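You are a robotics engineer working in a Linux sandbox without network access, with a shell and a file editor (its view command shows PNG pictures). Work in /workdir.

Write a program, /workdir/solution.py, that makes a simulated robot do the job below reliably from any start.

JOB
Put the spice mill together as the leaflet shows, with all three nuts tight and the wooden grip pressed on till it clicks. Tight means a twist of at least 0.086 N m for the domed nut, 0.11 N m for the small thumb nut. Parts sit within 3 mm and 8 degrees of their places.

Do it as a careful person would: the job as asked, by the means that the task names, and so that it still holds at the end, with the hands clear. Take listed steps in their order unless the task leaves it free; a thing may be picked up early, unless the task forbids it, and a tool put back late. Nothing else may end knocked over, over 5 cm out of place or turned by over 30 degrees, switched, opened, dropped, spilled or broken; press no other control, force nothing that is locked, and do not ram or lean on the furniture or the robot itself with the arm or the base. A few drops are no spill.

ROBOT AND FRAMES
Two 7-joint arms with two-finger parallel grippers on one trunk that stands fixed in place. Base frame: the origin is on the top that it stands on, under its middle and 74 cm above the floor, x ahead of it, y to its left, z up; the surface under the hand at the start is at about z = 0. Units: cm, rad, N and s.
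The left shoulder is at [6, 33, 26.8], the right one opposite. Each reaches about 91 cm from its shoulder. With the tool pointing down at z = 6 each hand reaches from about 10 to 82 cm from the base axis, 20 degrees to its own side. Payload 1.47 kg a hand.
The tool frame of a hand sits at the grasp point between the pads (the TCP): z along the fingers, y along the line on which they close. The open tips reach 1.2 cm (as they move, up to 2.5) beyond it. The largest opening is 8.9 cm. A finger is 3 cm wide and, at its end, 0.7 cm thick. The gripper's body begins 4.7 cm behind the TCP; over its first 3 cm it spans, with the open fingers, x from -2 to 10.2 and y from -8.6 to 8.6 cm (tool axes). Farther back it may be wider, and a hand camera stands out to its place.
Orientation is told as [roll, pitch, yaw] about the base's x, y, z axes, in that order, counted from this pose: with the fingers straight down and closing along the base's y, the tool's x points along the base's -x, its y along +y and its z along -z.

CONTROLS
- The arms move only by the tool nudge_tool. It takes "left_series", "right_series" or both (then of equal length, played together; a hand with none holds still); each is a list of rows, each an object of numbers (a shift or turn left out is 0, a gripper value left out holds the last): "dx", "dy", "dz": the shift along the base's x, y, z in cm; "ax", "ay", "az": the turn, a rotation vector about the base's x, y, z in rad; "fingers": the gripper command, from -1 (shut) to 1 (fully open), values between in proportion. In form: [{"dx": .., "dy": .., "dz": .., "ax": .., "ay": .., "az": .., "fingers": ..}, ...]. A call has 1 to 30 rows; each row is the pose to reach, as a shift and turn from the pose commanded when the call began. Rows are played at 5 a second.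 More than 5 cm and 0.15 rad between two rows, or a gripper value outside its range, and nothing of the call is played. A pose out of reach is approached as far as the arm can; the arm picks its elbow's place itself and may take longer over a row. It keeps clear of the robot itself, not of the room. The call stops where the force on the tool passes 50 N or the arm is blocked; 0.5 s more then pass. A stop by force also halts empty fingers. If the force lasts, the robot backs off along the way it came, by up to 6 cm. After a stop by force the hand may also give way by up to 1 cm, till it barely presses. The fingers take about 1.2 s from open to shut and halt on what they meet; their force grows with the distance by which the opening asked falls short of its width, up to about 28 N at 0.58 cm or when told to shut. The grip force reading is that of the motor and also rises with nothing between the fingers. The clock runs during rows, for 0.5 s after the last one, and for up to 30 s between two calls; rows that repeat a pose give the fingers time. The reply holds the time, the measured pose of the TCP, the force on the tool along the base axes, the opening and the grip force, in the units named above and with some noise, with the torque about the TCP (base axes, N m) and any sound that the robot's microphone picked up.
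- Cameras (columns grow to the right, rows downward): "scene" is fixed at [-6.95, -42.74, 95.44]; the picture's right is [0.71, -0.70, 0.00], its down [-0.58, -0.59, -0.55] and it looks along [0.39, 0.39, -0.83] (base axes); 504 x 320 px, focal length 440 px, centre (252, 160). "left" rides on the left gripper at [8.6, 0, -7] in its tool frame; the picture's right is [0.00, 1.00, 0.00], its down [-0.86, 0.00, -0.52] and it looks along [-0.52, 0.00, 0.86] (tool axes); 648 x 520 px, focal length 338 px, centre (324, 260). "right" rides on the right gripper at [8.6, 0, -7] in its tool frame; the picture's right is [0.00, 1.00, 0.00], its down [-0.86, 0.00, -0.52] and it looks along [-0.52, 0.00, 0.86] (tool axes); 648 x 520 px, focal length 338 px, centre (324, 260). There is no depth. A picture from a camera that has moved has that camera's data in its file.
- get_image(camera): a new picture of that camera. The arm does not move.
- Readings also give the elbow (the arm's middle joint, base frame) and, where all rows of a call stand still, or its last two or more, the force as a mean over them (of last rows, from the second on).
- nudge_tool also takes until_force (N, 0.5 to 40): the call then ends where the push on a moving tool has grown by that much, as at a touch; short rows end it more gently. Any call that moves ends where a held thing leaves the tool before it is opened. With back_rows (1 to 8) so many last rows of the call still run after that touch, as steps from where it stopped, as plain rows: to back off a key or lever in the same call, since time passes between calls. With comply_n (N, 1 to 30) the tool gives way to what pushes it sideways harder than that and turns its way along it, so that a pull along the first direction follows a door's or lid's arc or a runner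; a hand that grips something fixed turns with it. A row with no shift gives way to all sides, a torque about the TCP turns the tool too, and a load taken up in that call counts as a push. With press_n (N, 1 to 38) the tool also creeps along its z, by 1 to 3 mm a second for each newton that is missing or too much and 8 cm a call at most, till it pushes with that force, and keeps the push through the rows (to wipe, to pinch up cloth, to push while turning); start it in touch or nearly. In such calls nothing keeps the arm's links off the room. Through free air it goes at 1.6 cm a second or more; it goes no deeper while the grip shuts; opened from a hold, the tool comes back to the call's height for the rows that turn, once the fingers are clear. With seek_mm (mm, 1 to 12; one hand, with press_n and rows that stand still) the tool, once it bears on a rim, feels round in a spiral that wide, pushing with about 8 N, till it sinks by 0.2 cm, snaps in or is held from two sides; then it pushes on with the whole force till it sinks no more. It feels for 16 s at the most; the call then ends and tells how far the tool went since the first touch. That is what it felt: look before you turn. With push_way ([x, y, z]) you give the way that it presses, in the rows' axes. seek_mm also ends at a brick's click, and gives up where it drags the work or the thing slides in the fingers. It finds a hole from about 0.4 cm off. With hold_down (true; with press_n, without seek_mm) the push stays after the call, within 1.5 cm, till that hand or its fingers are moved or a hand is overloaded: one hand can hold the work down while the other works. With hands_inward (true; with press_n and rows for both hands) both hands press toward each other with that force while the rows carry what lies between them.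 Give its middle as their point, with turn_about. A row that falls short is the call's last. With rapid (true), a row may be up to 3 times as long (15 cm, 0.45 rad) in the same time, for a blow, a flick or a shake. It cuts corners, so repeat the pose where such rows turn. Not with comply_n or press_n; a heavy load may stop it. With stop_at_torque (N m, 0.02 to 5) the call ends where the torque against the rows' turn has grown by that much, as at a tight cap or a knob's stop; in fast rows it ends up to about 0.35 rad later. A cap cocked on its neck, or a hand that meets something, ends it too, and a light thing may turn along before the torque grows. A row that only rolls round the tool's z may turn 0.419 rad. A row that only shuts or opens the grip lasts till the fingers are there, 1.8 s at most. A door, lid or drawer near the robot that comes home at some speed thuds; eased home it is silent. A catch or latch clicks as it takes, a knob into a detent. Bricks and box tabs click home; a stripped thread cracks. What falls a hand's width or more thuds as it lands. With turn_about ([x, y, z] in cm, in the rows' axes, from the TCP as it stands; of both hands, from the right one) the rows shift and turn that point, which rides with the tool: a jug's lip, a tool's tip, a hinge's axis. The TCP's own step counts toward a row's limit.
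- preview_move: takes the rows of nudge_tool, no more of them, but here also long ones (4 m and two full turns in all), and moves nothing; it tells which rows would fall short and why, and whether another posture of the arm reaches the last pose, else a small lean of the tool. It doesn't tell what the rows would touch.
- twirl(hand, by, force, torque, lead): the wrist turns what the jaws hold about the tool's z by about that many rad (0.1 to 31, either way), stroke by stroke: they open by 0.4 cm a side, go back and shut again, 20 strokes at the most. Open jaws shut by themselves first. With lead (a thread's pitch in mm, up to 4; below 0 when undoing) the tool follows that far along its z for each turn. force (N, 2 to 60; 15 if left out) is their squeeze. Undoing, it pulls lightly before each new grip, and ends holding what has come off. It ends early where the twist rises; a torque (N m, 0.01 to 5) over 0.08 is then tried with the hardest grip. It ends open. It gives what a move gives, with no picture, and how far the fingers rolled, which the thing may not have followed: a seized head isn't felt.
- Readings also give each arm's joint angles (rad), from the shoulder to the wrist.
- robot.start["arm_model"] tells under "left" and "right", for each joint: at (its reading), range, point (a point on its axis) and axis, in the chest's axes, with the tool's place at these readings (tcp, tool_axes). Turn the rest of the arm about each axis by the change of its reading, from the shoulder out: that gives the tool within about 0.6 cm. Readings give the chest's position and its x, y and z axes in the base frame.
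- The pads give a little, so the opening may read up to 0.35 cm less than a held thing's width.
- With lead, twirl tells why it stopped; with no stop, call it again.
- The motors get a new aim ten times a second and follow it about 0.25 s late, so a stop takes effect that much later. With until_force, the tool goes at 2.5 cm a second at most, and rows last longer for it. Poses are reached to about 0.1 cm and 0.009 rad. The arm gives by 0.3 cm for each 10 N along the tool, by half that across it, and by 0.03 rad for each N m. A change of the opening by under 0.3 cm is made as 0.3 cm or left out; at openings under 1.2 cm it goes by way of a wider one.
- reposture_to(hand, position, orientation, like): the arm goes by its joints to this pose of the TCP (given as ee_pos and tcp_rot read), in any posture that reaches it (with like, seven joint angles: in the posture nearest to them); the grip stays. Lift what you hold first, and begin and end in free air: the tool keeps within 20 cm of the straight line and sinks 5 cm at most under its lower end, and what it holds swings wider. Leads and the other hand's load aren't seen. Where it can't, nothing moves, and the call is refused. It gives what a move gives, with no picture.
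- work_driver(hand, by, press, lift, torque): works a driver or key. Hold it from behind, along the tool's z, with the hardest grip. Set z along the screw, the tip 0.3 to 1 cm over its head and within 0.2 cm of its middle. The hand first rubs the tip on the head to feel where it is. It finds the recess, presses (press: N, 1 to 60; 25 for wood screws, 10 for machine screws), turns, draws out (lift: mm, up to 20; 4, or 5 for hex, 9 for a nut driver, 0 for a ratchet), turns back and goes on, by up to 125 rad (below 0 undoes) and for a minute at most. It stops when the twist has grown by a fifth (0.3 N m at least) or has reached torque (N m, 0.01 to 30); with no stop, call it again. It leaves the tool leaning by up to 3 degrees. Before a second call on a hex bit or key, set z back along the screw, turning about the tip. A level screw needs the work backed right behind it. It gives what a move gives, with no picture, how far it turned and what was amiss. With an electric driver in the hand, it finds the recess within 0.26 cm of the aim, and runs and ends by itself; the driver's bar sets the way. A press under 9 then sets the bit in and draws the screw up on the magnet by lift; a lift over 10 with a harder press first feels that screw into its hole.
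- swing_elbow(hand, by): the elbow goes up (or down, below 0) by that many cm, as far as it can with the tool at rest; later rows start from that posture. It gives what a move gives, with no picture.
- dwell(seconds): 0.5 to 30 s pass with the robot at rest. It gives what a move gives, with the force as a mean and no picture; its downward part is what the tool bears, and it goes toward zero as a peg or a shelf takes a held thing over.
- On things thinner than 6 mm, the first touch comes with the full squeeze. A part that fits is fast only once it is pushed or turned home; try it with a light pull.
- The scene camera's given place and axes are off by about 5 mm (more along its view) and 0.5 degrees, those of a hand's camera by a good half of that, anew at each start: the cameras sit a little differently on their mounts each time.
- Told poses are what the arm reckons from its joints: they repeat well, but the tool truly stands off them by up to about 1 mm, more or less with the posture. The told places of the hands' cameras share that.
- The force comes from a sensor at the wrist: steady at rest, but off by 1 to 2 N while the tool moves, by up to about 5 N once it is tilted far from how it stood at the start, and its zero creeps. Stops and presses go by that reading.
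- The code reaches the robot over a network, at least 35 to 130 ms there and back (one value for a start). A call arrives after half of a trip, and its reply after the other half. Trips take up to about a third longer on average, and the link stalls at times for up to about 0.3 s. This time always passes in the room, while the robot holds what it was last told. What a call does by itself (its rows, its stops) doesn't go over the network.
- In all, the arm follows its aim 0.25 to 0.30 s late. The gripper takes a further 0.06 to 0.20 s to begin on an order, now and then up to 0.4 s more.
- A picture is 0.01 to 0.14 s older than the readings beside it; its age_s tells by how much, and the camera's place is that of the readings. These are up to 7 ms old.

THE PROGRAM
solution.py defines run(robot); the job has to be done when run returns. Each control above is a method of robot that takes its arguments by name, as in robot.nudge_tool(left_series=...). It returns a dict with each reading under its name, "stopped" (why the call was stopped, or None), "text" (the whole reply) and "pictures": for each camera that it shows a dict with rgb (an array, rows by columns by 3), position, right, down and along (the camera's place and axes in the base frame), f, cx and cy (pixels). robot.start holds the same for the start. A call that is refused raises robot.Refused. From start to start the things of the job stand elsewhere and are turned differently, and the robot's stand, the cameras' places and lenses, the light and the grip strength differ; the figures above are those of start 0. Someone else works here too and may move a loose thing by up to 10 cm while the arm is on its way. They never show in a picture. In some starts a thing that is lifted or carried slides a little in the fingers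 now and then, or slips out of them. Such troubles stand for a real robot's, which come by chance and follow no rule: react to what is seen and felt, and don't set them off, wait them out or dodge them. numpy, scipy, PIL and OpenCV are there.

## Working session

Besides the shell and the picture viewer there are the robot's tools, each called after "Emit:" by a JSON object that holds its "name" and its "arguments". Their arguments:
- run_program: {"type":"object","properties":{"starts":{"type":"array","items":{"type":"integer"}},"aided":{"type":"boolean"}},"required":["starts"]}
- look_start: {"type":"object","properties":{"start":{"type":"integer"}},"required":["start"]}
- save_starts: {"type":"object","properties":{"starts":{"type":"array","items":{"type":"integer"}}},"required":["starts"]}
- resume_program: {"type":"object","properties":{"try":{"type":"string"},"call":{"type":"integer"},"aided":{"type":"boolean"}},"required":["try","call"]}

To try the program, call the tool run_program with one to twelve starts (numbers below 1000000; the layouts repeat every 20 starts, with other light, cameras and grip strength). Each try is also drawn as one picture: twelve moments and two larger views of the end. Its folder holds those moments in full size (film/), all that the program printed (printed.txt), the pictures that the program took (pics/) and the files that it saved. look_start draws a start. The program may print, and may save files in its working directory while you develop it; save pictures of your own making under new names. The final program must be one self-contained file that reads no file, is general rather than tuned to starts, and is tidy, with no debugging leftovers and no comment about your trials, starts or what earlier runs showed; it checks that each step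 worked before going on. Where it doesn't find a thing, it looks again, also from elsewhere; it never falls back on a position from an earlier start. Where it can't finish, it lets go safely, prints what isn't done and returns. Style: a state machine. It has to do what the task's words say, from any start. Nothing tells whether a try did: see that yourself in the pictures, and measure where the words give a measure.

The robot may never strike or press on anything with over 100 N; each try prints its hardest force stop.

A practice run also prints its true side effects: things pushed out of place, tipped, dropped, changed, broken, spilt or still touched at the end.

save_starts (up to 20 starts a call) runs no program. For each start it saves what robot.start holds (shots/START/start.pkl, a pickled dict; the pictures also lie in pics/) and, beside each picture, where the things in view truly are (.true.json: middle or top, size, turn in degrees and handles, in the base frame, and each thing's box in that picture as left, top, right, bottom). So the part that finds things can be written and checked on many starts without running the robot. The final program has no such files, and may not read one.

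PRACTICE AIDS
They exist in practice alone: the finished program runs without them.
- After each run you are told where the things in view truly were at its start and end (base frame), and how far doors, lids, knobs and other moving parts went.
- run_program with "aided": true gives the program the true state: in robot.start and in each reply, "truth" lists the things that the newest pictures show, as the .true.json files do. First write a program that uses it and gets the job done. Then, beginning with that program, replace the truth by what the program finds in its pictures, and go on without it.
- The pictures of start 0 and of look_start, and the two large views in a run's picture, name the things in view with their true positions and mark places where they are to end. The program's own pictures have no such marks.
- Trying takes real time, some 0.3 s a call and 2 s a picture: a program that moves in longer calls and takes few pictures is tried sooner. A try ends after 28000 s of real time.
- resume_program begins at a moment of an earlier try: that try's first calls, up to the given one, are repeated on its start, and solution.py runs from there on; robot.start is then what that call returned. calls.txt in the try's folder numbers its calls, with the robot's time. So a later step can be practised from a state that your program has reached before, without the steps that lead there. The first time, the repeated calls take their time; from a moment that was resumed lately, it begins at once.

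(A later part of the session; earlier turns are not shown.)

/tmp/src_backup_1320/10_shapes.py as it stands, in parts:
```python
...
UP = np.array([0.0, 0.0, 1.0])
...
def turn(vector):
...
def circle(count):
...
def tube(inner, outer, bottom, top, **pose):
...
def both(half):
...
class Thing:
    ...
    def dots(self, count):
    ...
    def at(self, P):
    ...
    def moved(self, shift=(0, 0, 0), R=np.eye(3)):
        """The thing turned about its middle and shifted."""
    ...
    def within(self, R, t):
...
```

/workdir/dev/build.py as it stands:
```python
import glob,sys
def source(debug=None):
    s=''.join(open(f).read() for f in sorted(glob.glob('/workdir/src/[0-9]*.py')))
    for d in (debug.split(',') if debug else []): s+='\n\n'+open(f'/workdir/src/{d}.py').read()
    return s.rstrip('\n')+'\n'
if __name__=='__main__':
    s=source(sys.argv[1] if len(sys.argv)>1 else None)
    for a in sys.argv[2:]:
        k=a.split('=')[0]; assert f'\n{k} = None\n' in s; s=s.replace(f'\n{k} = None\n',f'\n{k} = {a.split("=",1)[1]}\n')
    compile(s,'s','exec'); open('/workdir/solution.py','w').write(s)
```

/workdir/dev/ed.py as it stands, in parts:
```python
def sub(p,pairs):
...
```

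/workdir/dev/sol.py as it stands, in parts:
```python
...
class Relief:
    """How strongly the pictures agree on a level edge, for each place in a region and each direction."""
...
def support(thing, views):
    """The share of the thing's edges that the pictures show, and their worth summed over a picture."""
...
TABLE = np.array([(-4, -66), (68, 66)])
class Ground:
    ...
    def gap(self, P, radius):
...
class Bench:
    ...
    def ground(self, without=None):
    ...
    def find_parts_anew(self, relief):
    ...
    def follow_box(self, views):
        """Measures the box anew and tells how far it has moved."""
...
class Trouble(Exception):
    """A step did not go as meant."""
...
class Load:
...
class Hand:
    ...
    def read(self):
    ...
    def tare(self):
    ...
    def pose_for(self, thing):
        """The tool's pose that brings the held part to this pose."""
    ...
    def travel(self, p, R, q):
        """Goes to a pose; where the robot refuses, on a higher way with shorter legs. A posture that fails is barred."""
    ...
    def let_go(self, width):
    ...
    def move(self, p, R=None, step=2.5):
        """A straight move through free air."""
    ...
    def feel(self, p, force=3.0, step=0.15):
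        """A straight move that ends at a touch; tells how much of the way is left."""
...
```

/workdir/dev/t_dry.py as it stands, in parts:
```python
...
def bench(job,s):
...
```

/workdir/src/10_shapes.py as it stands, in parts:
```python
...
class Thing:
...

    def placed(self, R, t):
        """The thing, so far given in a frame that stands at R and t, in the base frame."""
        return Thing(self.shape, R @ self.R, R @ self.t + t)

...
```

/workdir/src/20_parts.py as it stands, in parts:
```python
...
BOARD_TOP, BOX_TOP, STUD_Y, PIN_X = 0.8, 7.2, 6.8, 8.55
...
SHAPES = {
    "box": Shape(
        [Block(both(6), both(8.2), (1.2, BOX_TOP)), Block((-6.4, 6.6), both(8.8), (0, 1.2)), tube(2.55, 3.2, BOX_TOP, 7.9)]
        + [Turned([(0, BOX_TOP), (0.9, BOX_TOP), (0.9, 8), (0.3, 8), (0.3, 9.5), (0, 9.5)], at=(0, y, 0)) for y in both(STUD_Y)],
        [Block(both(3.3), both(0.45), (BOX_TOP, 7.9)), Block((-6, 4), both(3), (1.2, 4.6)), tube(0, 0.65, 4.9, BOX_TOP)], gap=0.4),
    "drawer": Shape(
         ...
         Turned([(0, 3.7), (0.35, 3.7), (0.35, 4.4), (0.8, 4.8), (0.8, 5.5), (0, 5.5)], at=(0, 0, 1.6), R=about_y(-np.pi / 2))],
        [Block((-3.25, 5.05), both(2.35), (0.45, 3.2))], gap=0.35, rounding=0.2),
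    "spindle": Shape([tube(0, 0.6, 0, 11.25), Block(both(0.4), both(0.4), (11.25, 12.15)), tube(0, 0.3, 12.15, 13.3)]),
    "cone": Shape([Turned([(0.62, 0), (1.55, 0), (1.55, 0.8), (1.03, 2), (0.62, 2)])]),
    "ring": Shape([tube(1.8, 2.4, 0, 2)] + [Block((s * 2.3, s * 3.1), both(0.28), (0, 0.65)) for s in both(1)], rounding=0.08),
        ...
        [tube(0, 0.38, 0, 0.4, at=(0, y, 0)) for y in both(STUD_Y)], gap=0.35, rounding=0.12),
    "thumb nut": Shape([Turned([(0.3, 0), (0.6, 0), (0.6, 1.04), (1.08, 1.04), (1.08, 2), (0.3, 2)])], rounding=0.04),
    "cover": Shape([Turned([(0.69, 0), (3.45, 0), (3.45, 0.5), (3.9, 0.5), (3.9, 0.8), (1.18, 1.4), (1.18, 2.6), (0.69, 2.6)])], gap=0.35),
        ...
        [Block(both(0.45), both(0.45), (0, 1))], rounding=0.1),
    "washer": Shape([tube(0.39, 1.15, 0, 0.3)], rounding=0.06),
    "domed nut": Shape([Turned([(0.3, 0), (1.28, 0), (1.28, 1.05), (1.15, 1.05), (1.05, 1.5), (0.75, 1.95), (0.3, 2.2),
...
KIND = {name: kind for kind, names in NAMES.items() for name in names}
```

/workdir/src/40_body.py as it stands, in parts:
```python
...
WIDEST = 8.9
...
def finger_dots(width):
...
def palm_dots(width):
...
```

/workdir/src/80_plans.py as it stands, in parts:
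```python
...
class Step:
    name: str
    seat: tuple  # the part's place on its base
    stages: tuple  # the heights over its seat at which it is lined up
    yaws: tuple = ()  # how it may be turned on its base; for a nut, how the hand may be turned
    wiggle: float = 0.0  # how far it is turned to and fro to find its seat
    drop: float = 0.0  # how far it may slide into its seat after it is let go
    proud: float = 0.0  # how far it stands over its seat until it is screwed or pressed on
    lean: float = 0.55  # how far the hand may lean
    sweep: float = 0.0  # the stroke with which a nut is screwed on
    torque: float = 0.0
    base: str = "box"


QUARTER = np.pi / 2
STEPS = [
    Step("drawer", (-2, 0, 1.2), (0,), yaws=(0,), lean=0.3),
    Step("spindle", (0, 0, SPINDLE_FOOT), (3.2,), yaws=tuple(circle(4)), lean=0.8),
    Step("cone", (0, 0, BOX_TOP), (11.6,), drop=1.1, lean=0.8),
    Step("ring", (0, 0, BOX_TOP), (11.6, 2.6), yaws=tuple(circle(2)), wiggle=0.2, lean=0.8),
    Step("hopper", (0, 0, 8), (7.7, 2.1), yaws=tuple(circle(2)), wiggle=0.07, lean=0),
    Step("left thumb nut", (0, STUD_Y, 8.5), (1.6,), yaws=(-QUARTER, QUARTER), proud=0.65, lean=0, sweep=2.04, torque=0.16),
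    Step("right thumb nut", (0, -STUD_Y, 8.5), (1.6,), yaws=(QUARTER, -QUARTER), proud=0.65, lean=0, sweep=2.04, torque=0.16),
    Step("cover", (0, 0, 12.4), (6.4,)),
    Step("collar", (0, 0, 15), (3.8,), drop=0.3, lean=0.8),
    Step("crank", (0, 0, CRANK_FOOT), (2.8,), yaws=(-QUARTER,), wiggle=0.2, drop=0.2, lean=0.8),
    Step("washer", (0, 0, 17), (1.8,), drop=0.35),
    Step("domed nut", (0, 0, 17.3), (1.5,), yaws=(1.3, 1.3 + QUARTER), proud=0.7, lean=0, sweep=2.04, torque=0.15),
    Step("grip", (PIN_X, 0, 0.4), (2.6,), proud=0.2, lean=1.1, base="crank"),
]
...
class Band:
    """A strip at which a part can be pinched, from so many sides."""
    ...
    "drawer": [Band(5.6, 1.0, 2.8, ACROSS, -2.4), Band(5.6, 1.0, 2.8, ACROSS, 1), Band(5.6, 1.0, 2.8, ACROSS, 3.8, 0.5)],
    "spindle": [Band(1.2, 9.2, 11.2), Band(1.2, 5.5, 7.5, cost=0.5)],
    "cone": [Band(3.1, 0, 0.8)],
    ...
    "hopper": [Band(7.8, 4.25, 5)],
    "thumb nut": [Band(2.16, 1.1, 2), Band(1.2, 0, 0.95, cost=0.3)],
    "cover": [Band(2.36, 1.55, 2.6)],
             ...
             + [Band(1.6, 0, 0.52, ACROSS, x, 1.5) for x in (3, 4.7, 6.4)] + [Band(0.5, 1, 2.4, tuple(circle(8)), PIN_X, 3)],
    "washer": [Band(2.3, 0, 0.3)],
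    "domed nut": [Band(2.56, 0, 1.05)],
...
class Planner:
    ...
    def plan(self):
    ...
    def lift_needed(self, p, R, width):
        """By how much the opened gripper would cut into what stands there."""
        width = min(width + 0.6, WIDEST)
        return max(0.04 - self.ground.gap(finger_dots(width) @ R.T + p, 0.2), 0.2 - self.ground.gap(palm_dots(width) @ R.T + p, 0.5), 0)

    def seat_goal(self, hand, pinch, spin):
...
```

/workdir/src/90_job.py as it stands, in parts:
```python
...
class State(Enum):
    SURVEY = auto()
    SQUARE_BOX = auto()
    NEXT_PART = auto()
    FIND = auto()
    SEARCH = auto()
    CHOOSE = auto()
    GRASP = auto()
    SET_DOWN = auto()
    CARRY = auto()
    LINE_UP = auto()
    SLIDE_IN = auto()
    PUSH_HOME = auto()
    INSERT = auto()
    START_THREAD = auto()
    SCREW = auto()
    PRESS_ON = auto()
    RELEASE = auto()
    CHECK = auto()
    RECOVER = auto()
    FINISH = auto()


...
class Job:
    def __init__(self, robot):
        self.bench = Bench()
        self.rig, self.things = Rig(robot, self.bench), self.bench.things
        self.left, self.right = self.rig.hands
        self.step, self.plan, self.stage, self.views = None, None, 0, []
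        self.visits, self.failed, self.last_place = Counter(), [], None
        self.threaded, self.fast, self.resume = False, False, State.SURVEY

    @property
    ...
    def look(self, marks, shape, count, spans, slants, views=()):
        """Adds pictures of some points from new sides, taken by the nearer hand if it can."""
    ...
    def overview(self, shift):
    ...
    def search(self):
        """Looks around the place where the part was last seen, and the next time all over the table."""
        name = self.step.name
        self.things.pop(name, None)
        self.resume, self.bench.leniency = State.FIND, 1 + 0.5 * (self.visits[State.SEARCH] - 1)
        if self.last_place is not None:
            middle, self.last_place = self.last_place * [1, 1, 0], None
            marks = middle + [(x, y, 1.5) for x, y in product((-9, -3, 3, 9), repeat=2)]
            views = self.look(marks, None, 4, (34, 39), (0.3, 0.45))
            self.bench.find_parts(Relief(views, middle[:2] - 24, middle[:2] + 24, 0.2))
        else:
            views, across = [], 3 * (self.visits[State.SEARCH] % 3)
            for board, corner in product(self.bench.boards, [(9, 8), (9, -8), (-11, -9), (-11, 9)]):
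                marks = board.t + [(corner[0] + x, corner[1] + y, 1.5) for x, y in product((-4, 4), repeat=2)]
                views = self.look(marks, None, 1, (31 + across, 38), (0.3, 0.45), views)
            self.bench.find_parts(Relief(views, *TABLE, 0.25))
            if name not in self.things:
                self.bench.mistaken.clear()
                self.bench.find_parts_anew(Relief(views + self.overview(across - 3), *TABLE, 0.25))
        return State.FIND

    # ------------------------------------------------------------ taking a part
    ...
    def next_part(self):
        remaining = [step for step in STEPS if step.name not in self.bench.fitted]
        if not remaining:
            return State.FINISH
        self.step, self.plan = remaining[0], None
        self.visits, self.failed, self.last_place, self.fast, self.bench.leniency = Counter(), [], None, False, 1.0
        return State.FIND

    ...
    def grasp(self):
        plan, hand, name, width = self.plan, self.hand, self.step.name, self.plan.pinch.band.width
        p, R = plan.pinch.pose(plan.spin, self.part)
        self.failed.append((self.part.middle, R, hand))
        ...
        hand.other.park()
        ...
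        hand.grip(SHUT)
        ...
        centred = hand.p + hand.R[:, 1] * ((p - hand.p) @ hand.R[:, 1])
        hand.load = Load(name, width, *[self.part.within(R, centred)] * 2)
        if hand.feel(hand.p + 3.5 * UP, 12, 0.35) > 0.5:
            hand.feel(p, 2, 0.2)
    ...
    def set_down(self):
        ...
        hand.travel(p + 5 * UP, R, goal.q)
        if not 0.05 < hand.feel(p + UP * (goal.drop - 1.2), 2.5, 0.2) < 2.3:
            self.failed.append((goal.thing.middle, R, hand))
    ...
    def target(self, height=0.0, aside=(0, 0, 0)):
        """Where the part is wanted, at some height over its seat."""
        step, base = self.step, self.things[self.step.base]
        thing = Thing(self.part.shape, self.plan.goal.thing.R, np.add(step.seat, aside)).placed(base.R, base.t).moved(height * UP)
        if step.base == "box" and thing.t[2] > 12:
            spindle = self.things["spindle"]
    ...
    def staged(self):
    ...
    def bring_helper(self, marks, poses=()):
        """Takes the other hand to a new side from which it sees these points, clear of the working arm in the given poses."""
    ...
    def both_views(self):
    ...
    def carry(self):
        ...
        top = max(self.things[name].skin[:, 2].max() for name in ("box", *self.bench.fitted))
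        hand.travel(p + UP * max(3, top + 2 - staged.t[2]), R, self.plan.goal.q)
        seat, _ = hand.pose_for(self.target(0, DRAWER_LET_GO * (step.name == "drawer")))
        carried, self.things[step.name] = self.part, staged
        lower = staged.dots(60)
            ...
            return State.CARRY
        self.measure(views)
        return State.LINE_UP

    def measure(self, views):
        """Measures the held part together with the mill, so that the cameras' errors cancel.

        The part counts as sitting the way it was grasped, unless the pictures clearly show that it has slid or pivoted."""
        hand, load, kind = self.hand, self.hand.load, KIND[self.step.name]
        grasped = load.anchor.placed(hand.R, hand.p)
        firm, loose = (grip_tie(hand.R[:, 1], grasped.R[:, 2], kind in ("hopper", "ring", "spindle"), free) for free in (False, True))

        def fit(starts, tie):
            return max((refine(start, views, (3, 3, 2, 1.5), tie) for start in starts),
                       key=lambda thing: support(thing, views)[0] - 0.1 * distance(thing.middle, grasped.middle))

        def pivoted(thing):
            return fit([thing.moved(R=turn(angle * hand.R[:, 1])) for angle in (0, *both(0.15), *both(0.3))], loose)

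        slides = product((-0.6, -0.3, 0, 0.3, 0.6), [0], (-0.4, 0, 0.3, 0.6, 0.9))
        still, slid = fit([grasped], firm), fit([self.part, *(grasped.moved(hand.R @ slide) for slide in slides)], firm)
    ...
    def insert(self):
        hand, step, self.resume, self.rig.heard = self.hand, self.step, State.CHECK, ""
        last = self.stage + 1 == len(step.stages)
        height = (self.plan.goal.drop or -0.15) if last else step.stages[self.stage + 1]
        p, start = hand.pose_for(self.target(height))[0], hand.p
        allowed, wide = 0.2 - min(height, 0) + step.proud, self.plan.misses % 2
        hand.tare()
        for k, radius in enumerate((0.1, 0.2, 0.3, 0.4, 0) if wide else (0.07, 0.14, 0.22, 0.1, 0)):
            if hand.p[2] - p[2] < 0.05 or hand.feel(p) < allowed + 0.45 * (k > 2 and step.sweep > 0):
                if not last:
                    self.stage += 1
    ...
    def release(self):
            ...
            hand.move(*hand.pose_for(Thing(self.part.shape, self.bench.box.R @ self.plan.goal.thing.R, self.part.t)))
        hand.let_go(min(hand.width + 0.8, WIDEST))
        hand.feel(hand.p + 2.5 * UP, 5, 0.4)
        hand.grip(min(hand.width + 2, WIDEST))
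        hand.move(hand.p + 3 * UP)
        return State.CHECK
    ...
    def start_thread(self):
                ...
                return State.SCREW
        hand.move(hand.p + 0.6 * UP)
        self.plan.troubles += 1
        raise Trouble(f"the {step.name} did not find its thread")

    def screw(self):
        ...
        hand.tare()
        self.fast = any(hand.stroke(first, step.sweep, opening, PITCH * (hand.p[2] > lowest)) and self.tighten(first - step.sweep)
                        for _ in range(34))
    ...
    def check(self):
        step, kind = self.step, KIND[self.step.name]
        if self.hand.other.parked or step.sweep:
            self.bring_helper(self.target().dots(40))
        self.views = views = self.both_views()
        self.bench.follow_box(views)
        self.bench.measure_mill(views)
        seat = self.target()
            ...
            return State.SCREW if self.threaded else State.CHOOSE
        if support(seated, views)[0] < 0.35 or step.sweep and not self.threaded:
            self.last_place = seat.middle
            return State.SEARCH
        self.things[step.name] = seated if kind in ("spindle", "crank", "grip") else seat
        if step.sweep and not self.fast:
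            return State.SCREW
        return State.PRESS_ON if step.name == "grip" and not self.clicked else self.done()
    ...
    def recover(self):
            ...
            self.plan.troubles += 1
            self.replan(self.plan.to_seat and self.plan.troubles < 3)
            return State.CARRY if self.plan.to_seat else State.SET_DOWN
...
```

```bash
cd /workdir; cat dev/ed.py; cat > /tmp/e1.py <<'EOF'
import sys
sys.path.insert(0,'dev')
from ed import *
sub('20_parts.py',[
 ('(1.55, 0.8), (1.03, 2), (0.62, 2)','(1.55, 0.8), (1.1, 2), (0.62, 2)'),
 ('[(0.3, 0), (0.6, 0), (0.6, 1.04), (1.08, 1.04)','[(0.3, 0), (0.65, 0), (0.65, 1.04), (1.08, 1.04)'),
 ('tube(0.39, 1.15, 0, 0.3)','tube(0.39, 1.12, 0, 0.3)'),
 ('both(2.35), (0.45, 3.2))','both(2.35), (0.53, 3.2))'),
])
sub('80_plans.py',[
 ("    lean: float = 0.55  # how far the hand may lean\n",
  "    slack: float = 0.5  # how far short it may stop and yet be in\n    gauge: tuple = ()  # where, from its seat, it can touch the box's top\n    lean: float = 0.55  # how far the hand may lean\n"),
 ('yaws=(0,), lean=0.3)','yaws=(0,), gauge=(-8.3, 0, 0), lean=0.3)'),
 ('yaws=tuple(circle(4)), lean=0.8)','yaws=tuple(circle(4)), slack=1.1, gauge=(-1.1, 1.1, 0), lean=0.8)'),
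 ('drop=1.1, lean=0.8)','drop=1.1, slack=1, lean=0.8)'),
 ('wiggle=0.2, lean=0.8),\n    Step("hopper"','wiggle=0.2, slack=0.3, lean=0.8),\n    Step("hopper"'),
 ('yaws=(-QUARTER, QUARTER), proud=0.65, lean=0,','yaws=(-QUARTER, QUARTER), proud=0.65, slack=1.3, lean=0,'),
 ('yaws=(QUARTER, -QUARTER), proud=0.65, lean=0,','yaws=(QUARTER, -QUARTER), proud=0.65, slack=1.3, lean=0,'),
 ('Step("cover", (0, 0, 12.4), (6.4,)),','Step("cover", (0, 0, 12.4), (6.4,), slack=1),'),
 ('proud=0.7, lean=0,','proud=0.7, slack=1.35, lean=0,'),
 ('proud=0.2, lean=1.1,','proud=0.2, slack=1, lean=1.1,'),
 ('[Band(1.2, 9.2, 11.2), Band(1.2, 5.5, 7.5, cost=0.5)]','[Band(1.2, 7.8, 9.8), Band(1.2, 5.5, 7.5, cost=0.5)]'),
 ('Band(1.2, 0, 0.95, cost=0.3)','Band(1.3, 0, 0.95, cost=0.3)'),
 ('"washer": [Band(2.3, 0, 0.3)]','"washer": [Band(2.25, 0, 0.3)]'),
 ('''        """By how much the opened gripper would cut into what stands there."""
        width = min(width + 0.6, WIDEST)
        return max(0.04 - self.ground.gap(finger_dots(width) @ R.T + p, 0.2), 0.2 - self.ground.gap(palm_dots(width) @ R.T + p, 0.5), 0)
''','''        """By how much the gripper, holding or opened, would cut into what stands there."""
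        opened = min(width + 0.6, WIDEST)
        fingers = np.r_[finger_dots(width), finger_dots(opened)] @ R.T + p
        return max(0.04 - self.ground.gap(fingers, 0.2), 0.2 - self.ground.gap(palm_dots(opened) @ R.T + p, 0.5), 0)
'''),
])
sub('90_job.py',[
 ("    CARRY = auto()\n","    CARRY = auto()\n    GAUGE = auto()\n"),
 ("        self.threaded, self.fast, self.resume = False, False, State.SURVEY\n",
  "        self.threaded, self.home, self.doubts, self.resume = False, False, 0, State.SURVEY\n"),
 ('''                self.bench.find_parts_anew(Relief(views + self.overview(across - 3), *TABLE, 0.25))
        return State.FIND
''','''                self.bench.find_parts_anew(Relief(views + self.overview(across - 3), *TABLE, 0.25))
        return State.CHECK if self.home and name not in self.things else State.FIND
'''),
 ("self.visits, self.failed, self.last_place, self.fast, self.bench.leniency","self.visits, self.failed, self.last_place, self.home, self.bench.leniency"),
 ("        hand.load = Load(name, width, *[self.part.within(R, centred)] * 2)\n",
  "        hand.load, self.home = Load(name, width, *[self.part.within(R, centred)] * 2), False\n"),
 ("        if not 0.05 < hand.feel(p + UP * (goal.drop - 1.2), 2.5, 0.2) < 2.3:","        if not 0.05 < hand.feel(p + UP * (goal.drop - 1.2), 2.5, 0.2) < 2.3 + 0.4 * self.plan.troubles:"),
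 ("        thing = Thing(self.part.shape, self.plan.goal.thing.R, np.add(step.seat, aside)).placed(base.R, base.t).moved(height * UP)\n",
  "        thing = Thing(SHAPES[KIND[step.name]], self.plan.goal.thing.R, np.add(step.seat, aside)).placed(base.R, base.t).moved(height * UP)\n"),
 ('''        hand.travel(p + UP * max(3, top + 2 - staged.t[2]), R, self.plan.goal.q)
''','''        hand.travel(p + UP * max(3, top + 2 - staged.t[2]), R, self.plan.goal.q)
        hand.tare()
'''),
 ('''        self.measure(views)
        return State.LINE_UP

''','''        self.measure(views)
        return State.GAUGE if step.gauge else State.LINE_UP

    def gauge(self):
        """Touches the box's top with the part's far end, to learn whether it has slid or drooped in the fingers."""
        hand, step = self.hand, self.step
        p, R = hand.pose_for(self.target(BOX_TOP - step.seat[2], step.gauge))
        hand.move(np.array([*p[:2], hand.p[2]]), R, 1.0)
        sag = hand.feel(p - UP, 2.5, 0.12) - 1
        if sag < -0.9:
            raise Trouble(f"the {step.name} did not touch the box")
        if abs(sag) > 0.2:
            part, lever = self.part, self.part.shape.hi[0] - self.plan.pinch.band.x
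            part = part.moved(-sag * UP) if step.name == "spindle" else part.pivoted(part.at([self.plan.pinch.band.x, 0, 1.9]), sag / lever * part.R[:, 1])
            hand.load.thing = hand.load.anchor = part.within(hand.R, hand.p)
        hand.move(hand.p + 2 * UP)
        return State.LINE_UP

'''),
 ('''        hand, step, self.resume, self.rig.heard = self.hand, self.step, State.CHECK, ""
''','''        hand, step, self.resume, self.doubts, self.rig.heard = self.hand, self.step, State.CHECK, 0, ""
'''),
 ('''        allowed, wide = 0.2 - min(height, 0) + step.proud, self.plan.misses % 2
        hand.tare()
        for k, radius in enumerate((0.1, 0.2, 0.3, 0.4, 0) if wide else (0.07, 0.14, 0.22, 0.1, 0)):
            if hand.p[2] - p[2] < 0.05 or hand.feel(p) < allowed + 0.45 * (k > 2 and step.sweep > 0):
''','''        for k, radius in enumerate((0.1, 0.2, 0.3, 0.4, 0) if self.plan.misses % 2 else (0.07, 0.14, 0.22, 0.1, 0)):
            allowed = step.slack if k > (2 if step.sweep else 0) else 0.2 + step.proud
            if hand.p[2] - p[2] < 0.05 or hand.feel(p) + min(height, 0) < allowed:
'''),
 ('''        hand.let_go(min(hand.width + 0.8, WIDEST))
        hand.feel(hand.p + 2.5 * UP, 5, 0.4)
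''','''        hand.let_go(min(hand.width + 0.8, WIDEST))
        self.home = True
        hand.feel(hand.p + 2.5 * UP, 5, 0.4)
'''),
 ('''        hand.move(hand.p + 0.6 * UP)
        self.plan.troubles += 1
''','''        hand.move(hand.p + 0.6 * UP)
'''),
 ("        self.fast = any(hand.stroke","        self.home = any(hand.stroke"),
 ("        if step.sweep and not self.fast:\n","        if step.sweep and not self.home:\n"),
 ('''        if self.hand.other.parked or step.sweep:
            self.bring_helper(self.target().dots(40))
        self.views = views = self.both_views()
        self.bench.follow_box(views)
''','''        if not self.doubts and (self.hand.other.parked or step.sweep):
            self.bring_helper(self.target().dots(40))
        views = self.look(self.target().dots(30), SHAPES[kind], 2, (22, 27), (0.55, 0.75)) if self.doubts else self.both_views()
        self.views = views
        self.bench.follow_box(views)
'''),
 ('''        if support(seated, views)[0] < 0.35 or step.sweep and not self.threaded:
            self.last_place = seat.middle
            return State.SEARCH
''','''        if support(seated, views)[0] < 0.35 and not (self.home and self.doubts > 1) or step.sweep and not self.threaded:
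            self.last_place, self.doubts = seat.middle, self.doubts + 1
            return State.CHECK if self.doubts == 1 else State.SEARCH
'''),
 ("self.plan.to_seat and self.plan.troubles < 3","self.plan.to_seat and self.plan.troubles < 2"),
])
sub('10_shapes.py',[
 ('''    def placed(self, R, t):''','''    def pivoted(self, point, swivel):
        """The thing turned about a point."""
        return self.within(np.eye(3), point).placed(turn(swivel), point)

    def placed(self, R, t):'''),
])
EOF
python /tmp/e1.py; grep -n "fast" src/*.py dev/t_dry.py; sed -n 1,60p src/40_body.py
```

```text
def sub(p,pairs):
    p='/workdir/src/'+p; s=open(p).read()
    for a,b in pairs:
        assert a in s,(p,a); s=s.replace(a,b)
    open(p,'w').write(s)
def between(p,a,b,new):
    p='/workdir/src/'+p; s=open(p).read(); i=s.index(a); j=s.index(b,i) if b else len(s); open(p,'w').write(s[:i]+new+s[j:])
# ---------------------------------------------------------------- the robot's own body

DOWN = np.diag([-1.0, 1.0, -1.0])
CAMERA_AT = np.array([8.6, 0, -7.0])
SIGHT = 0.42  # a hand's camera sees freely past the fingers at this angle to them
WIDEST = 8.9


def tool_axes(yaw, lean=0.0):
    """Fingers down; a positive lean lifts the camera's side of the hand."""
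    return about_z(yaw) @ about_y(lean) @ DOWN


def from_angles(angles):
    return about_z(angles[2]) @ about_y(angles[1]) @ turn([angles[0], 0, 0]) @ DOWN


def to_angles(R):
    M = R @ DOWN
    return [np.arctan2(M[2, 1], M[2, 2]), np.arcsin(np.clip(-M[2, 0], -1, 1)), heading(M)]


def camera_pose(target, span, bearing, slant, upright):
    """The tool's pose for looking at a point from this bearing, with the camera over or under the fingers."""
    R = tool_axes(bearing, SIGHT + slant) if upright else tool_axes(bearing + np.pi, SIGHT - slant)
    return target - R @ (CAMERA_AT + span * np.array([-np.sin(SIGHT), 0, np.cos(SIGHT)])), R


def tip_reach(width):
    """How far the fingertips stand beyond the TCP at this opening."""
    return np.sqrt(30.25 - (width / 2 - 0.9) ** 2) - 2.99


def finger_blocks(width):
    tip, blocks = tip_reach(width), []
    for s in both(1):
        inner = s * width / 2
        blocks += [Block(both(1.5), (inner, inner + s * 0.7), (tip - 4.2, tip)),
                   Block(both(0.8), (inner + s * 0.3, inner + s * 1.35), (tip - 4.2, tip - 0.85)),
                   Block(both(0.9), (inner + s * 0.2, inner + s * 1.9), (tip - 5.2, tip - 3.3))]
    return blocks


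def palm_blocks(width):
    tip = tip_reach(width)
    blocks = [Block((-2.1, 2.4), both(5.3), (-9, -4.7)), Block(both(4.4), both(4.6), (-20, -9)),
              Block((-6, -3), both(1.8), (-12, -8)), Block((2, 9.5), both(2.2), (-13.5, -8)),
              Block((7, 10.5), both(2.4), (-10.5, -6.3))]
    for s in both(1):
        blocks += [Block(both(0.8), (0, s * 4.3), (-2.2, 0), at=(0, s * (width / 2 + 1.7), tip - 4.2), R=turn([-s * 0.6, 0, 0])),
                   Block(both(0.8), (0, s * min(width / 2 + 5.3, 8.7)), (-9, tip - 6.6))]
    return blocks


@lru_cache(None)
def finger_dots(width):
    return np.vstack([block.lines(0.45)[:, :3] for block in finger_blocks(width)])


@lru_cache(None)
```

```bash
cd /workdir; export OMP_NUM_THREADS=1 OPENBLAS_NUM_THREADS=1; sed -i 's/self\.home\b/self.felt_in/g' src/90_job.py; sed -i 's/sag = hand.feel(p - UP, 2.5, 0.12) - 1$/sag = hand.feel(p - 1.4 * UP, 2.5, 0.12) - 1.4/; s/if sag < -0.9:/if sag < -1.3:/' src/90_job.py; cat dev/dry_all.sh; cat dev/t_dry.py | head -120
```

```text
export OMP_NUM_THREADS=1 OPENBLAS_NUM_THREADS=1
cd /workdir
echo "$@" | tr ' ' '\n' | xargs -P2 -I{} sh -c 'timeout 200 python dev/t_dry.py {} > /tmp/dry{}.txt 2>&1'
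for s in "$@"; do tail -4 /tmp/dry$s.txt; done
from lib import *
import lib,os
class Fake:
    class Refused(Exception): pass
    def __init__(s):
        s.start=S0; s.r={k:v for k,v in S0.items() if k!='pictures'}; s.n=0; s.strokes=0; s.pics=0
    def set(s,side,p,R,q):
        s.r.update({side+'_ee_pos':p,side+'_tcp_rot':to_angles(R),side+'_joint angles':q})
    def nudge_tool(s,left_series=None,right_series=None,**o):
        side='left' if left_series else 'right'; rows=left_series or right_series; s.n+=1
        assert len(rows)<=30,len(rows); s.last=(side,{k:round(v,2) for k,v in rows[-1].items()})
        p0=np.array(s.r[side+'_ee_pos']); R0=from_angles(s.r[side+'_tcp_rot']); q=np.array(s.r[side+'_joint angles']); text=''; touched=False; pl,Rl=p0,R0
        for row in rows:
            p=p0+[row['dx'],row['dy'],row['dz']]; R=turn([row['ax'],row['ay'],row['az']])@R0
            a=turn_vector(Rl.T@R); assert distance(p,pl)<=5 and (np.linalg.norm(a)<=0.15 or (np.hypot(*a[:2])<1e-3 and abs(a[2])<0.419)),(p-pl,a); pl,Rl=p,R
            q2=CH[side].inverse(p,R,q,0.0)
            if q2 is None: text='out of reach'; break
            if s.state=='PUSH_HOME' and s.job.target().own(p)[0]>-6.95 and p[2]<6: break
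            if 'until_force' in o and row['dz']<0:
                h=s.job.left if side=='left' else s.job.right
                if s.state=='SET_DOWN' and p[2]<h.pose_for(s.job.plan.goal.thing)[0][2]+s.job.plan.goal.drop-0.3: touched=True; break
                if s.state=='PRESS_ON' and p[2]<s.job.part.at([0,0,3.2])[2]+tip_reach(1.4): touched=True; break
            q=q2; s.set(side,p,R,q)
            if 'fingers' in row:
                w=(row['fingers']+1)*4.45
                if w==0 and s.state in('GRASP','SCREW'): w=s.job.plan.pinch.band.width
                s.r[side+'_grip_width']=w
        s.r.update(text=text,stopped='torque' if 'stop_at_torque' in o else 'touch' if touched else None,heard='snap'*(s.state=='PRESS_ON')); s.r[side+'_ft_torque']=[0,0,.2*(s.state=='SCREW' and len(rows)==4)]; s.r[side+'_ft_force']=[0,0,-3*(s.state=='START_THREAD')]
        return dict(s.r)
    def reposture_to(s,hand,position,orientation,like):
        s.last=(hand,np.round(position,1),np.round(orientation,2),np.round(like,2)); s.n+=1; p=np.array(position); R=from_angles(orientation); q=CH[hand].inverse(p,R,np.array(like))
        if q is None: raise s.Refused('no posture')
        s.set(hand,p,R,q); s.r['stopped']=None; return dict(s.r)
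    def get_image(s,camera):
        s.pics+=1
        R=from_angles(s.r[camera+'_tcp_rot']); p=np.array(s.r[camera+'_ee_pos'])
        return {'pictures':{camera:dict(rgb=np.zeros((520,648,3),np.uint8),position=p+R@CAMERA_AT,right=R[:,1],down=R@[-.855,0,-.518],along=R@[-.518,0,.855],f=338,cx=324,cy=260)}}
lib.refine=lambda t,*a,**k:t; lib.support=lambda t,v:(0.7,5); lib.best_of=lambda t,v:t[0]; lib.keyed=lambda k,t,v:t; lib.adjust=lambda t,*a:t
def locate(b,name,views):
    t=b.things[name]
    if KIND[name] in SAME_WAY_UP and t.R[2,2]<0: t=t.moved(R=turn(np.pi*t.R[:,0]))
    if KIND[name] in ROUND: t=Thing(t.shape,about_z(np.arctan2(t.R[1,2],t.R[0,2]))@about_y(tilt(t.R)),t.t)
    b.things[name]=t; return True
Bench.locate=locate; Bench.swung=lambda b,c,v:c
def bench(job,s):
    th,bo=pickle.load(open(f'/tmp/bench{s}.pkl','rb')); b=job.bench; tr=survey_data(s)[1]
    b.boards=[Thing(SHAPES['board'],*x) for x in bo]
    for n,(R,t) in th.items(): b.things[n]=Thing(Shape([Block(both(10),both(7),(0,7.5))],gap=5) if 'nap' in n else SHAPES[KIND.get(n,n)],R,t)
    if 'collar' not in th: b.things['collar']=Thing(SHAPES['collar'],about_z(-.7)@about_y(.49),[46.7,-53,.56])
    for n,k in KIND.items():
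        t=b.things[n]; e,tt=err(tr,k,t)
        if k in KEPT_ON: b.things[n]=Thing(t.shape,np.eye(3),b.things[KEPT_ON[k]].t); continue
        g=b.ground(n)
        if tt<3 or tt>177: b.things[n]=g.stand(t,np.pi*(tt>90))
        else:
            if k in ROUND: t=t.moved(R=about_z(np.arctan2(t.R[1,2],t.R[0,2]))@about_y(np.radians(tt))@t.R.T)
            b.things[n]=t
for s in map(int,sys.argv[1:]):
    r=Fake(); job=Job(r); r.job=job; bench(job,s); out=[]; T=Counter()
    for st in State:
        def wrapd(f,name):
            def g():
                r.state=name; t0=time.process_time()
                try: n=f()
                except Trouble as e:
                    import traceback; print(name,e,[f'{x.name}:{x.lineno}' for x in traceback.extract_tb(e.__traceback__)[1:]],[(h.p.round(1),h.q.round(2)) for h in job.rig.hands],r.last); raise SystemExit
                finally: T[name]+=time.process_time()-t0
                if name=='CHOOSE':
                    p=job.plan; R=p.pinch.pose(p.spin,job.part)[1]
                    out.append(f"{job.step.name[:5]}:{p.hand.side[0]}{'' if p.to_seat else '>DOWN'} {p.cost:.1f} l{p.pinch.lean:.1f}"+(f" o{p.opening-p.pinch.band.width:.1f}" if p.opening-p.pinch.band.width<1 else '')+(f" d{p.goal.drop:.1f}" if p.goal.drop else ''))
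                if name=='CHOOSE' and os.environ.get('V'): print(out[-1],round(time.process_time()-t0),job.part.t,p.goal.thing.t,flush=True)
                if name=='CARRY' and job.hand.other.parked: out.append('NOHELPER')
                return n
            return g
        if st is not State.FINISH: setattr(job,st.name.lower(),wrapd(getattr(job,st.name.lower()),st.name))
    print('---',s); job.run(State.SQUARE_BOX); print('; '.join(out)); print(r.n,r.pics,{k:round(v) for k,v in T.items() if v>1},flush=True)
```

```bash
cd /workdir; export OMP_NUM_THREADS=1 OPENBLAS_NUM_THREADS=1; python - <<'EOF'
s=open('dev/t_dry.py').read()
s=s.replace("                if s.state=='PRESS_ON' and","                if s.state=='GAUGE' and s.job.part.t[2]<7.25: touched=True; break\n                if s.state=='PRESS_ON' and")
open('dev/t_dry.py','w').write(s)
EOF
time bash dev/dry_all.sh 0 14 5 7
```

```text
--- 0
GAUGE the drawer did not touch the box ['gauge:1988'] [(array([25.7,  3.1,  9.3]), array([ 1.05, -0.06, -0.14,  2.52,  0.21,  0.8 ,  0.8 ])), (array([ 29. , -10. ,  20.7]), array([ 0.69, -0.63, -0.12,  2.74,  0.42,  0.9 ,  1.74]))] ('left', {'dx': 0.0, 'dy': 0.0, 'dz': -2.14, 'ax': 0.0, 'ay': 0.0, 'az': 0.0})
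--- 14
GAUGE the drawer did not touch the box ['gauge:1988'] [(array([23.3,  2.1,  9.3]), array([ 1.14, -0.08, -0.16,  2.55,  0.22,  0.79,  0.87])), (array([ 26.5, -11. ,  20.7]), array([ 0.69, -0.75, -0.11,  2.81,  0.39,  0.93,  1.78]))] ('left', {'dx': 0.0, 'dy': 0.0, 'dz': -2.14, 'ax': 0.0, 'ay': 0.0, 'az': 0.0})
--- 5
GAUGE the drawer did not touch the box ['gauge:1988'] [(array([27. ,  2.4,  9.3]), array([ 1.02, -0.01, -0.13,  2.47,  0.2 ,  0.83,  0.73])), (array([ 30.5, -12.1,  12.5]), array([ 0.69, -0.35, -0.44,  2.84,  1.02,  0.83,  0.87]))] ('left', {'dx': 0.0, 'dy': 0.0, 'dz': -2.14, 'ax': 0.0, 'ay': 0.0, 'az': 0.0})
--- 7
GAUGE the drawer did not touch the box ['gauge:1988'] [(array([22.5,  2.6,  9.3]), array([ 1.16, -0.1 , -0.17,  2.57,  0.21,  0.79,  0.84])), (array([ 25.7, -10.5,  20.7]), array([ 0.72, -0.77, -0.11,  2.83,  0.39,  0.93,  1.82]))] ('left', {'dx': 0.0, 'dy': 0.0, 'dz': -2.14, 'ax': 0.0, 'ay': 0.0, 'az': 0.0})
real	0m13.344s
user	0m15.419s
sys	0m0.507s
```

```bash
cd /workdir; export OMP_NUM_THREADS=1 OPENBLAS_NUM_THREADS=1; sed -i "s/s.job.part.t\[2\]<7.25/h.load.thing.placed(R,p).t[2]<7.15/" dev/t_dry.py; time bash dev/dry_all.sh 0 14 5 7
```

```text
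--- 0
The spice mill is put together.
drawe:l 0.8 l-0.2; spind:l 0.0 l0.0; cone:l 1.9 l-0.6 d0.6; ring:l 0.7 l-0.6; hoppe:l 1.0 l0.0; left :r>DOWN 0.8 l-0.6; left :r 0.6 l0.0; right:r>DOWN 0.6 l-0.4; right:l 0.1 l0.0; cover:r 0.4 l-0.2; colla:r 0.8 l-0.2; crank:r 0.1 l0.0; washe:r 1.6 l-0.2 o0.7 d0.3; domed:r>DOWN 1.4 l0.4 d0.1; domed:l 0.1 l0.0; grip:r>DOWN 1.0 l-1.6; grip:l 0.7 l1.0
488 140 {'FIND': 6, 'CHOOSE': 30, 'GRASP': 1, 'CARRY': 17, 'CHECK': 2}
--- 14
The spice mill is put together.
drawe:l 0.8 l-0.2; spind:l 0.0 l0.0; cone:l 2.1 l-0.6 d0.6; ring:l 0.8 l-0.6; hoppe:l 1.0 l0.0; left :r>DOWN 4.7 l2.6; left :r>DOWN 3.6 l0.8 d0.0; left :r 1.0 l0.0; right:r>DOWN 1.2 l-0.6; right:l 0.3 l0.0; cover:r 0.2 l-0.2; colla:r 1.0 l-0.6; crank:r 0.2 l0.0; washe:r 1.6 l-0.2 o0.7 d0.3; domed:l 0.8 l0.0; grip:r>DOWN 0.9 l-1.8; grip:l 0.9 l1.0
498 140 {'FIND': 10, 'CHOOSE': 50, 'GRASP': 1, 'CARRY': 18, 'CHECK': 3}
--- 5
The spice mill is put together.
drawe:l 0.8 l-0.2; spind:l 0.0 l0.0; cone:l 1.9 l-0.4 d1.0; ring:l 1.0 l-0.6; hoppe:l 1.1 l0.0; left :r>DOWN 1.3 l-0.6; left :r 0.6 l0.0; right:r>DOWN 2.2 l-1.8; right:r>DOWN 2.7 l-0.6 d0.0; right:l 0.1 l0.0; cover:r 0.2 l-0.2; colla:r 0.5 l0.0; crank:r 1.5 l0.0; washe:r 1.6 l-0.2 o0.7 d0.3; domed:l 0.5 l0.0; grip:r 1.4 l-1.0
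487 137 {'FIND': 11, 'CHOOSE': 42, 'CARRY': 12, 'CHECK': 3}
--- 7
The spice mill is put together.
drawe:r>DOWN 1.0 l0.0; drawe:l 0.4 l-0.2; spind:l 0.0 l0.0; cone:l 1.9 l-0.6 d0.6; ring:l 0.9 l-0.6; hoppe:l 1.0 l0.0; left :r>DOWN 2.1 l-0.6; left :r 0.8 l0.0; right:r>DOWN 0.7 l-0.4; right:l 0.3 l0.0; cover:r 0.2 l-0.2; colla:r 0.6 l0.4; crank:r 0.7 l0.0; washe:r 1.6 l-0.2 o0.7 d0.3; domed:r>DOWN 1.7 l-0.2; domed:l 0.3 l0.0; grip:r 0.7 l1.0
511 137 {'FIND': 10, 'CHOOSE': 52, 'GRASP': 1, 'CARRY': 18, 'CHECK': 3}
real	3m30.177s
user	4m58.544s
sys	0m0.900s
```

```bash
cd /workdir; export OMP_NUM_THREADS=1 OPENBLAS_NUM_THREADS=1; python - <<'EOF'
import sys
sys.path.insert(0,'dev')
from ed import *
sub('80_plans.py',[('"washer": [Band(2.25, 0, 0.3)]','"washer": [Band(2.25, -0.2, 0.3)]'),('(1.8,), drop=0.35)','(1.8,), drop=0.6, slack=0.3)')])
EOF
python dev/build.py debug "RESUME=('029_start54',743)"
```

```text
(no output)
```

Emit:
{"name": "resume_program", "arguments": {"try": "029_start54", "call": 743, "aided": true}}

```text
start 54: the program ran to its end; ended at 1869 s after 225 calls; force stops 0; side effects: none; picture: runs/030_start54/film.png
truly, at the start (base frame, cm): spice mill box middle [36.0, 2.7, 4.8], turned -86.0 degrees; spice drawer middle [25.6, 20.5, 2.4], turned -90.0 degrees; mill spindle middle [41.5, 19.3, 7.4], turned -90.0 degrees; cone burr middle [36.4, 18.2, 1.8], turned 45.0 degrees; ring burr middle [41.5, 33.5, 1.8], turned -90.0 degrees; red hopper middle [28.0, 32.0, 3.3], turned 0.0 degrees; hopper cover middle [33.0, -28.0, 2.1], turned -90.0 degrees; spacer collar middle [33.8, -11.0, 1.1], turned -74.0 degrees; iron crank middle [40.6, -19.5, 2.0], turned -25.0 degrees; crank washer middle [22.5, -15.0, 2.0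], turned -90.0 degrees; small thumb nut middle [17.8, -38.4, 1.0], turned 73.0 degrees; domed nut middle [31.7, -20.8, 1.9], turned -138.0 degrees; wooden crank grip middle [39.1, -37.5, 1.3], turned -104.0 degrees; crank board middle [32.5, -22.5, 1.3], turned -90.0 degrees; spice mill leaflet middle [58.1, 11.5, 13.3], turned -90.0 degrees; burr board middle [32.5, 26.5, 1.9], turned -90.0 degrees
truly, at the end (base frame, cm): spice mill box middle [36.0, 2.8, 4.8], turned -86.0 degrees; spice drawer middle [33.9, 2.5, 2.8], turned -86.0 degrees; mill spindle middle [36.0, 2.7, 11.5], turned 83.0 degrees; ring burr middle [36.0, 2.7, 8.2], turned -87.0 degrees; red hopper middle [36.0, 2.8, 10.5], turned 94.0 degrees; hopper cover middle [36.0, 2.8, 13.7], turned -41.0 degrees; spacer collar middle [30.4, -10.9, 1.0], turned 133.0 degrees; iron crank middle [35.8, -1.5, 17.2], turned -93.0 degrees; crank washer middle [36.1, 2.7, 17.2], turned -108.0 degrees; small thumb nut middle [18.9, -23.6, 1.9], turned 1.0 degrees; small thumb nut middle [36.4, -4.0, 9.5], turned 111.0 degrees; domed nut middle [36.0, 2.7, 18.4], turned -78.0 degrees; wooden crank grip middle [35.6, -5.8, 18.3], turned -110.0 degrees; burr board middle [32.5, 26.5, 1.9], turned -90.0 degrees
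CHECK: the right arm did not get there: stopped (right hand): the held thing left the tool; the commanded pose is now the measured one
The spice mill is put together.
```

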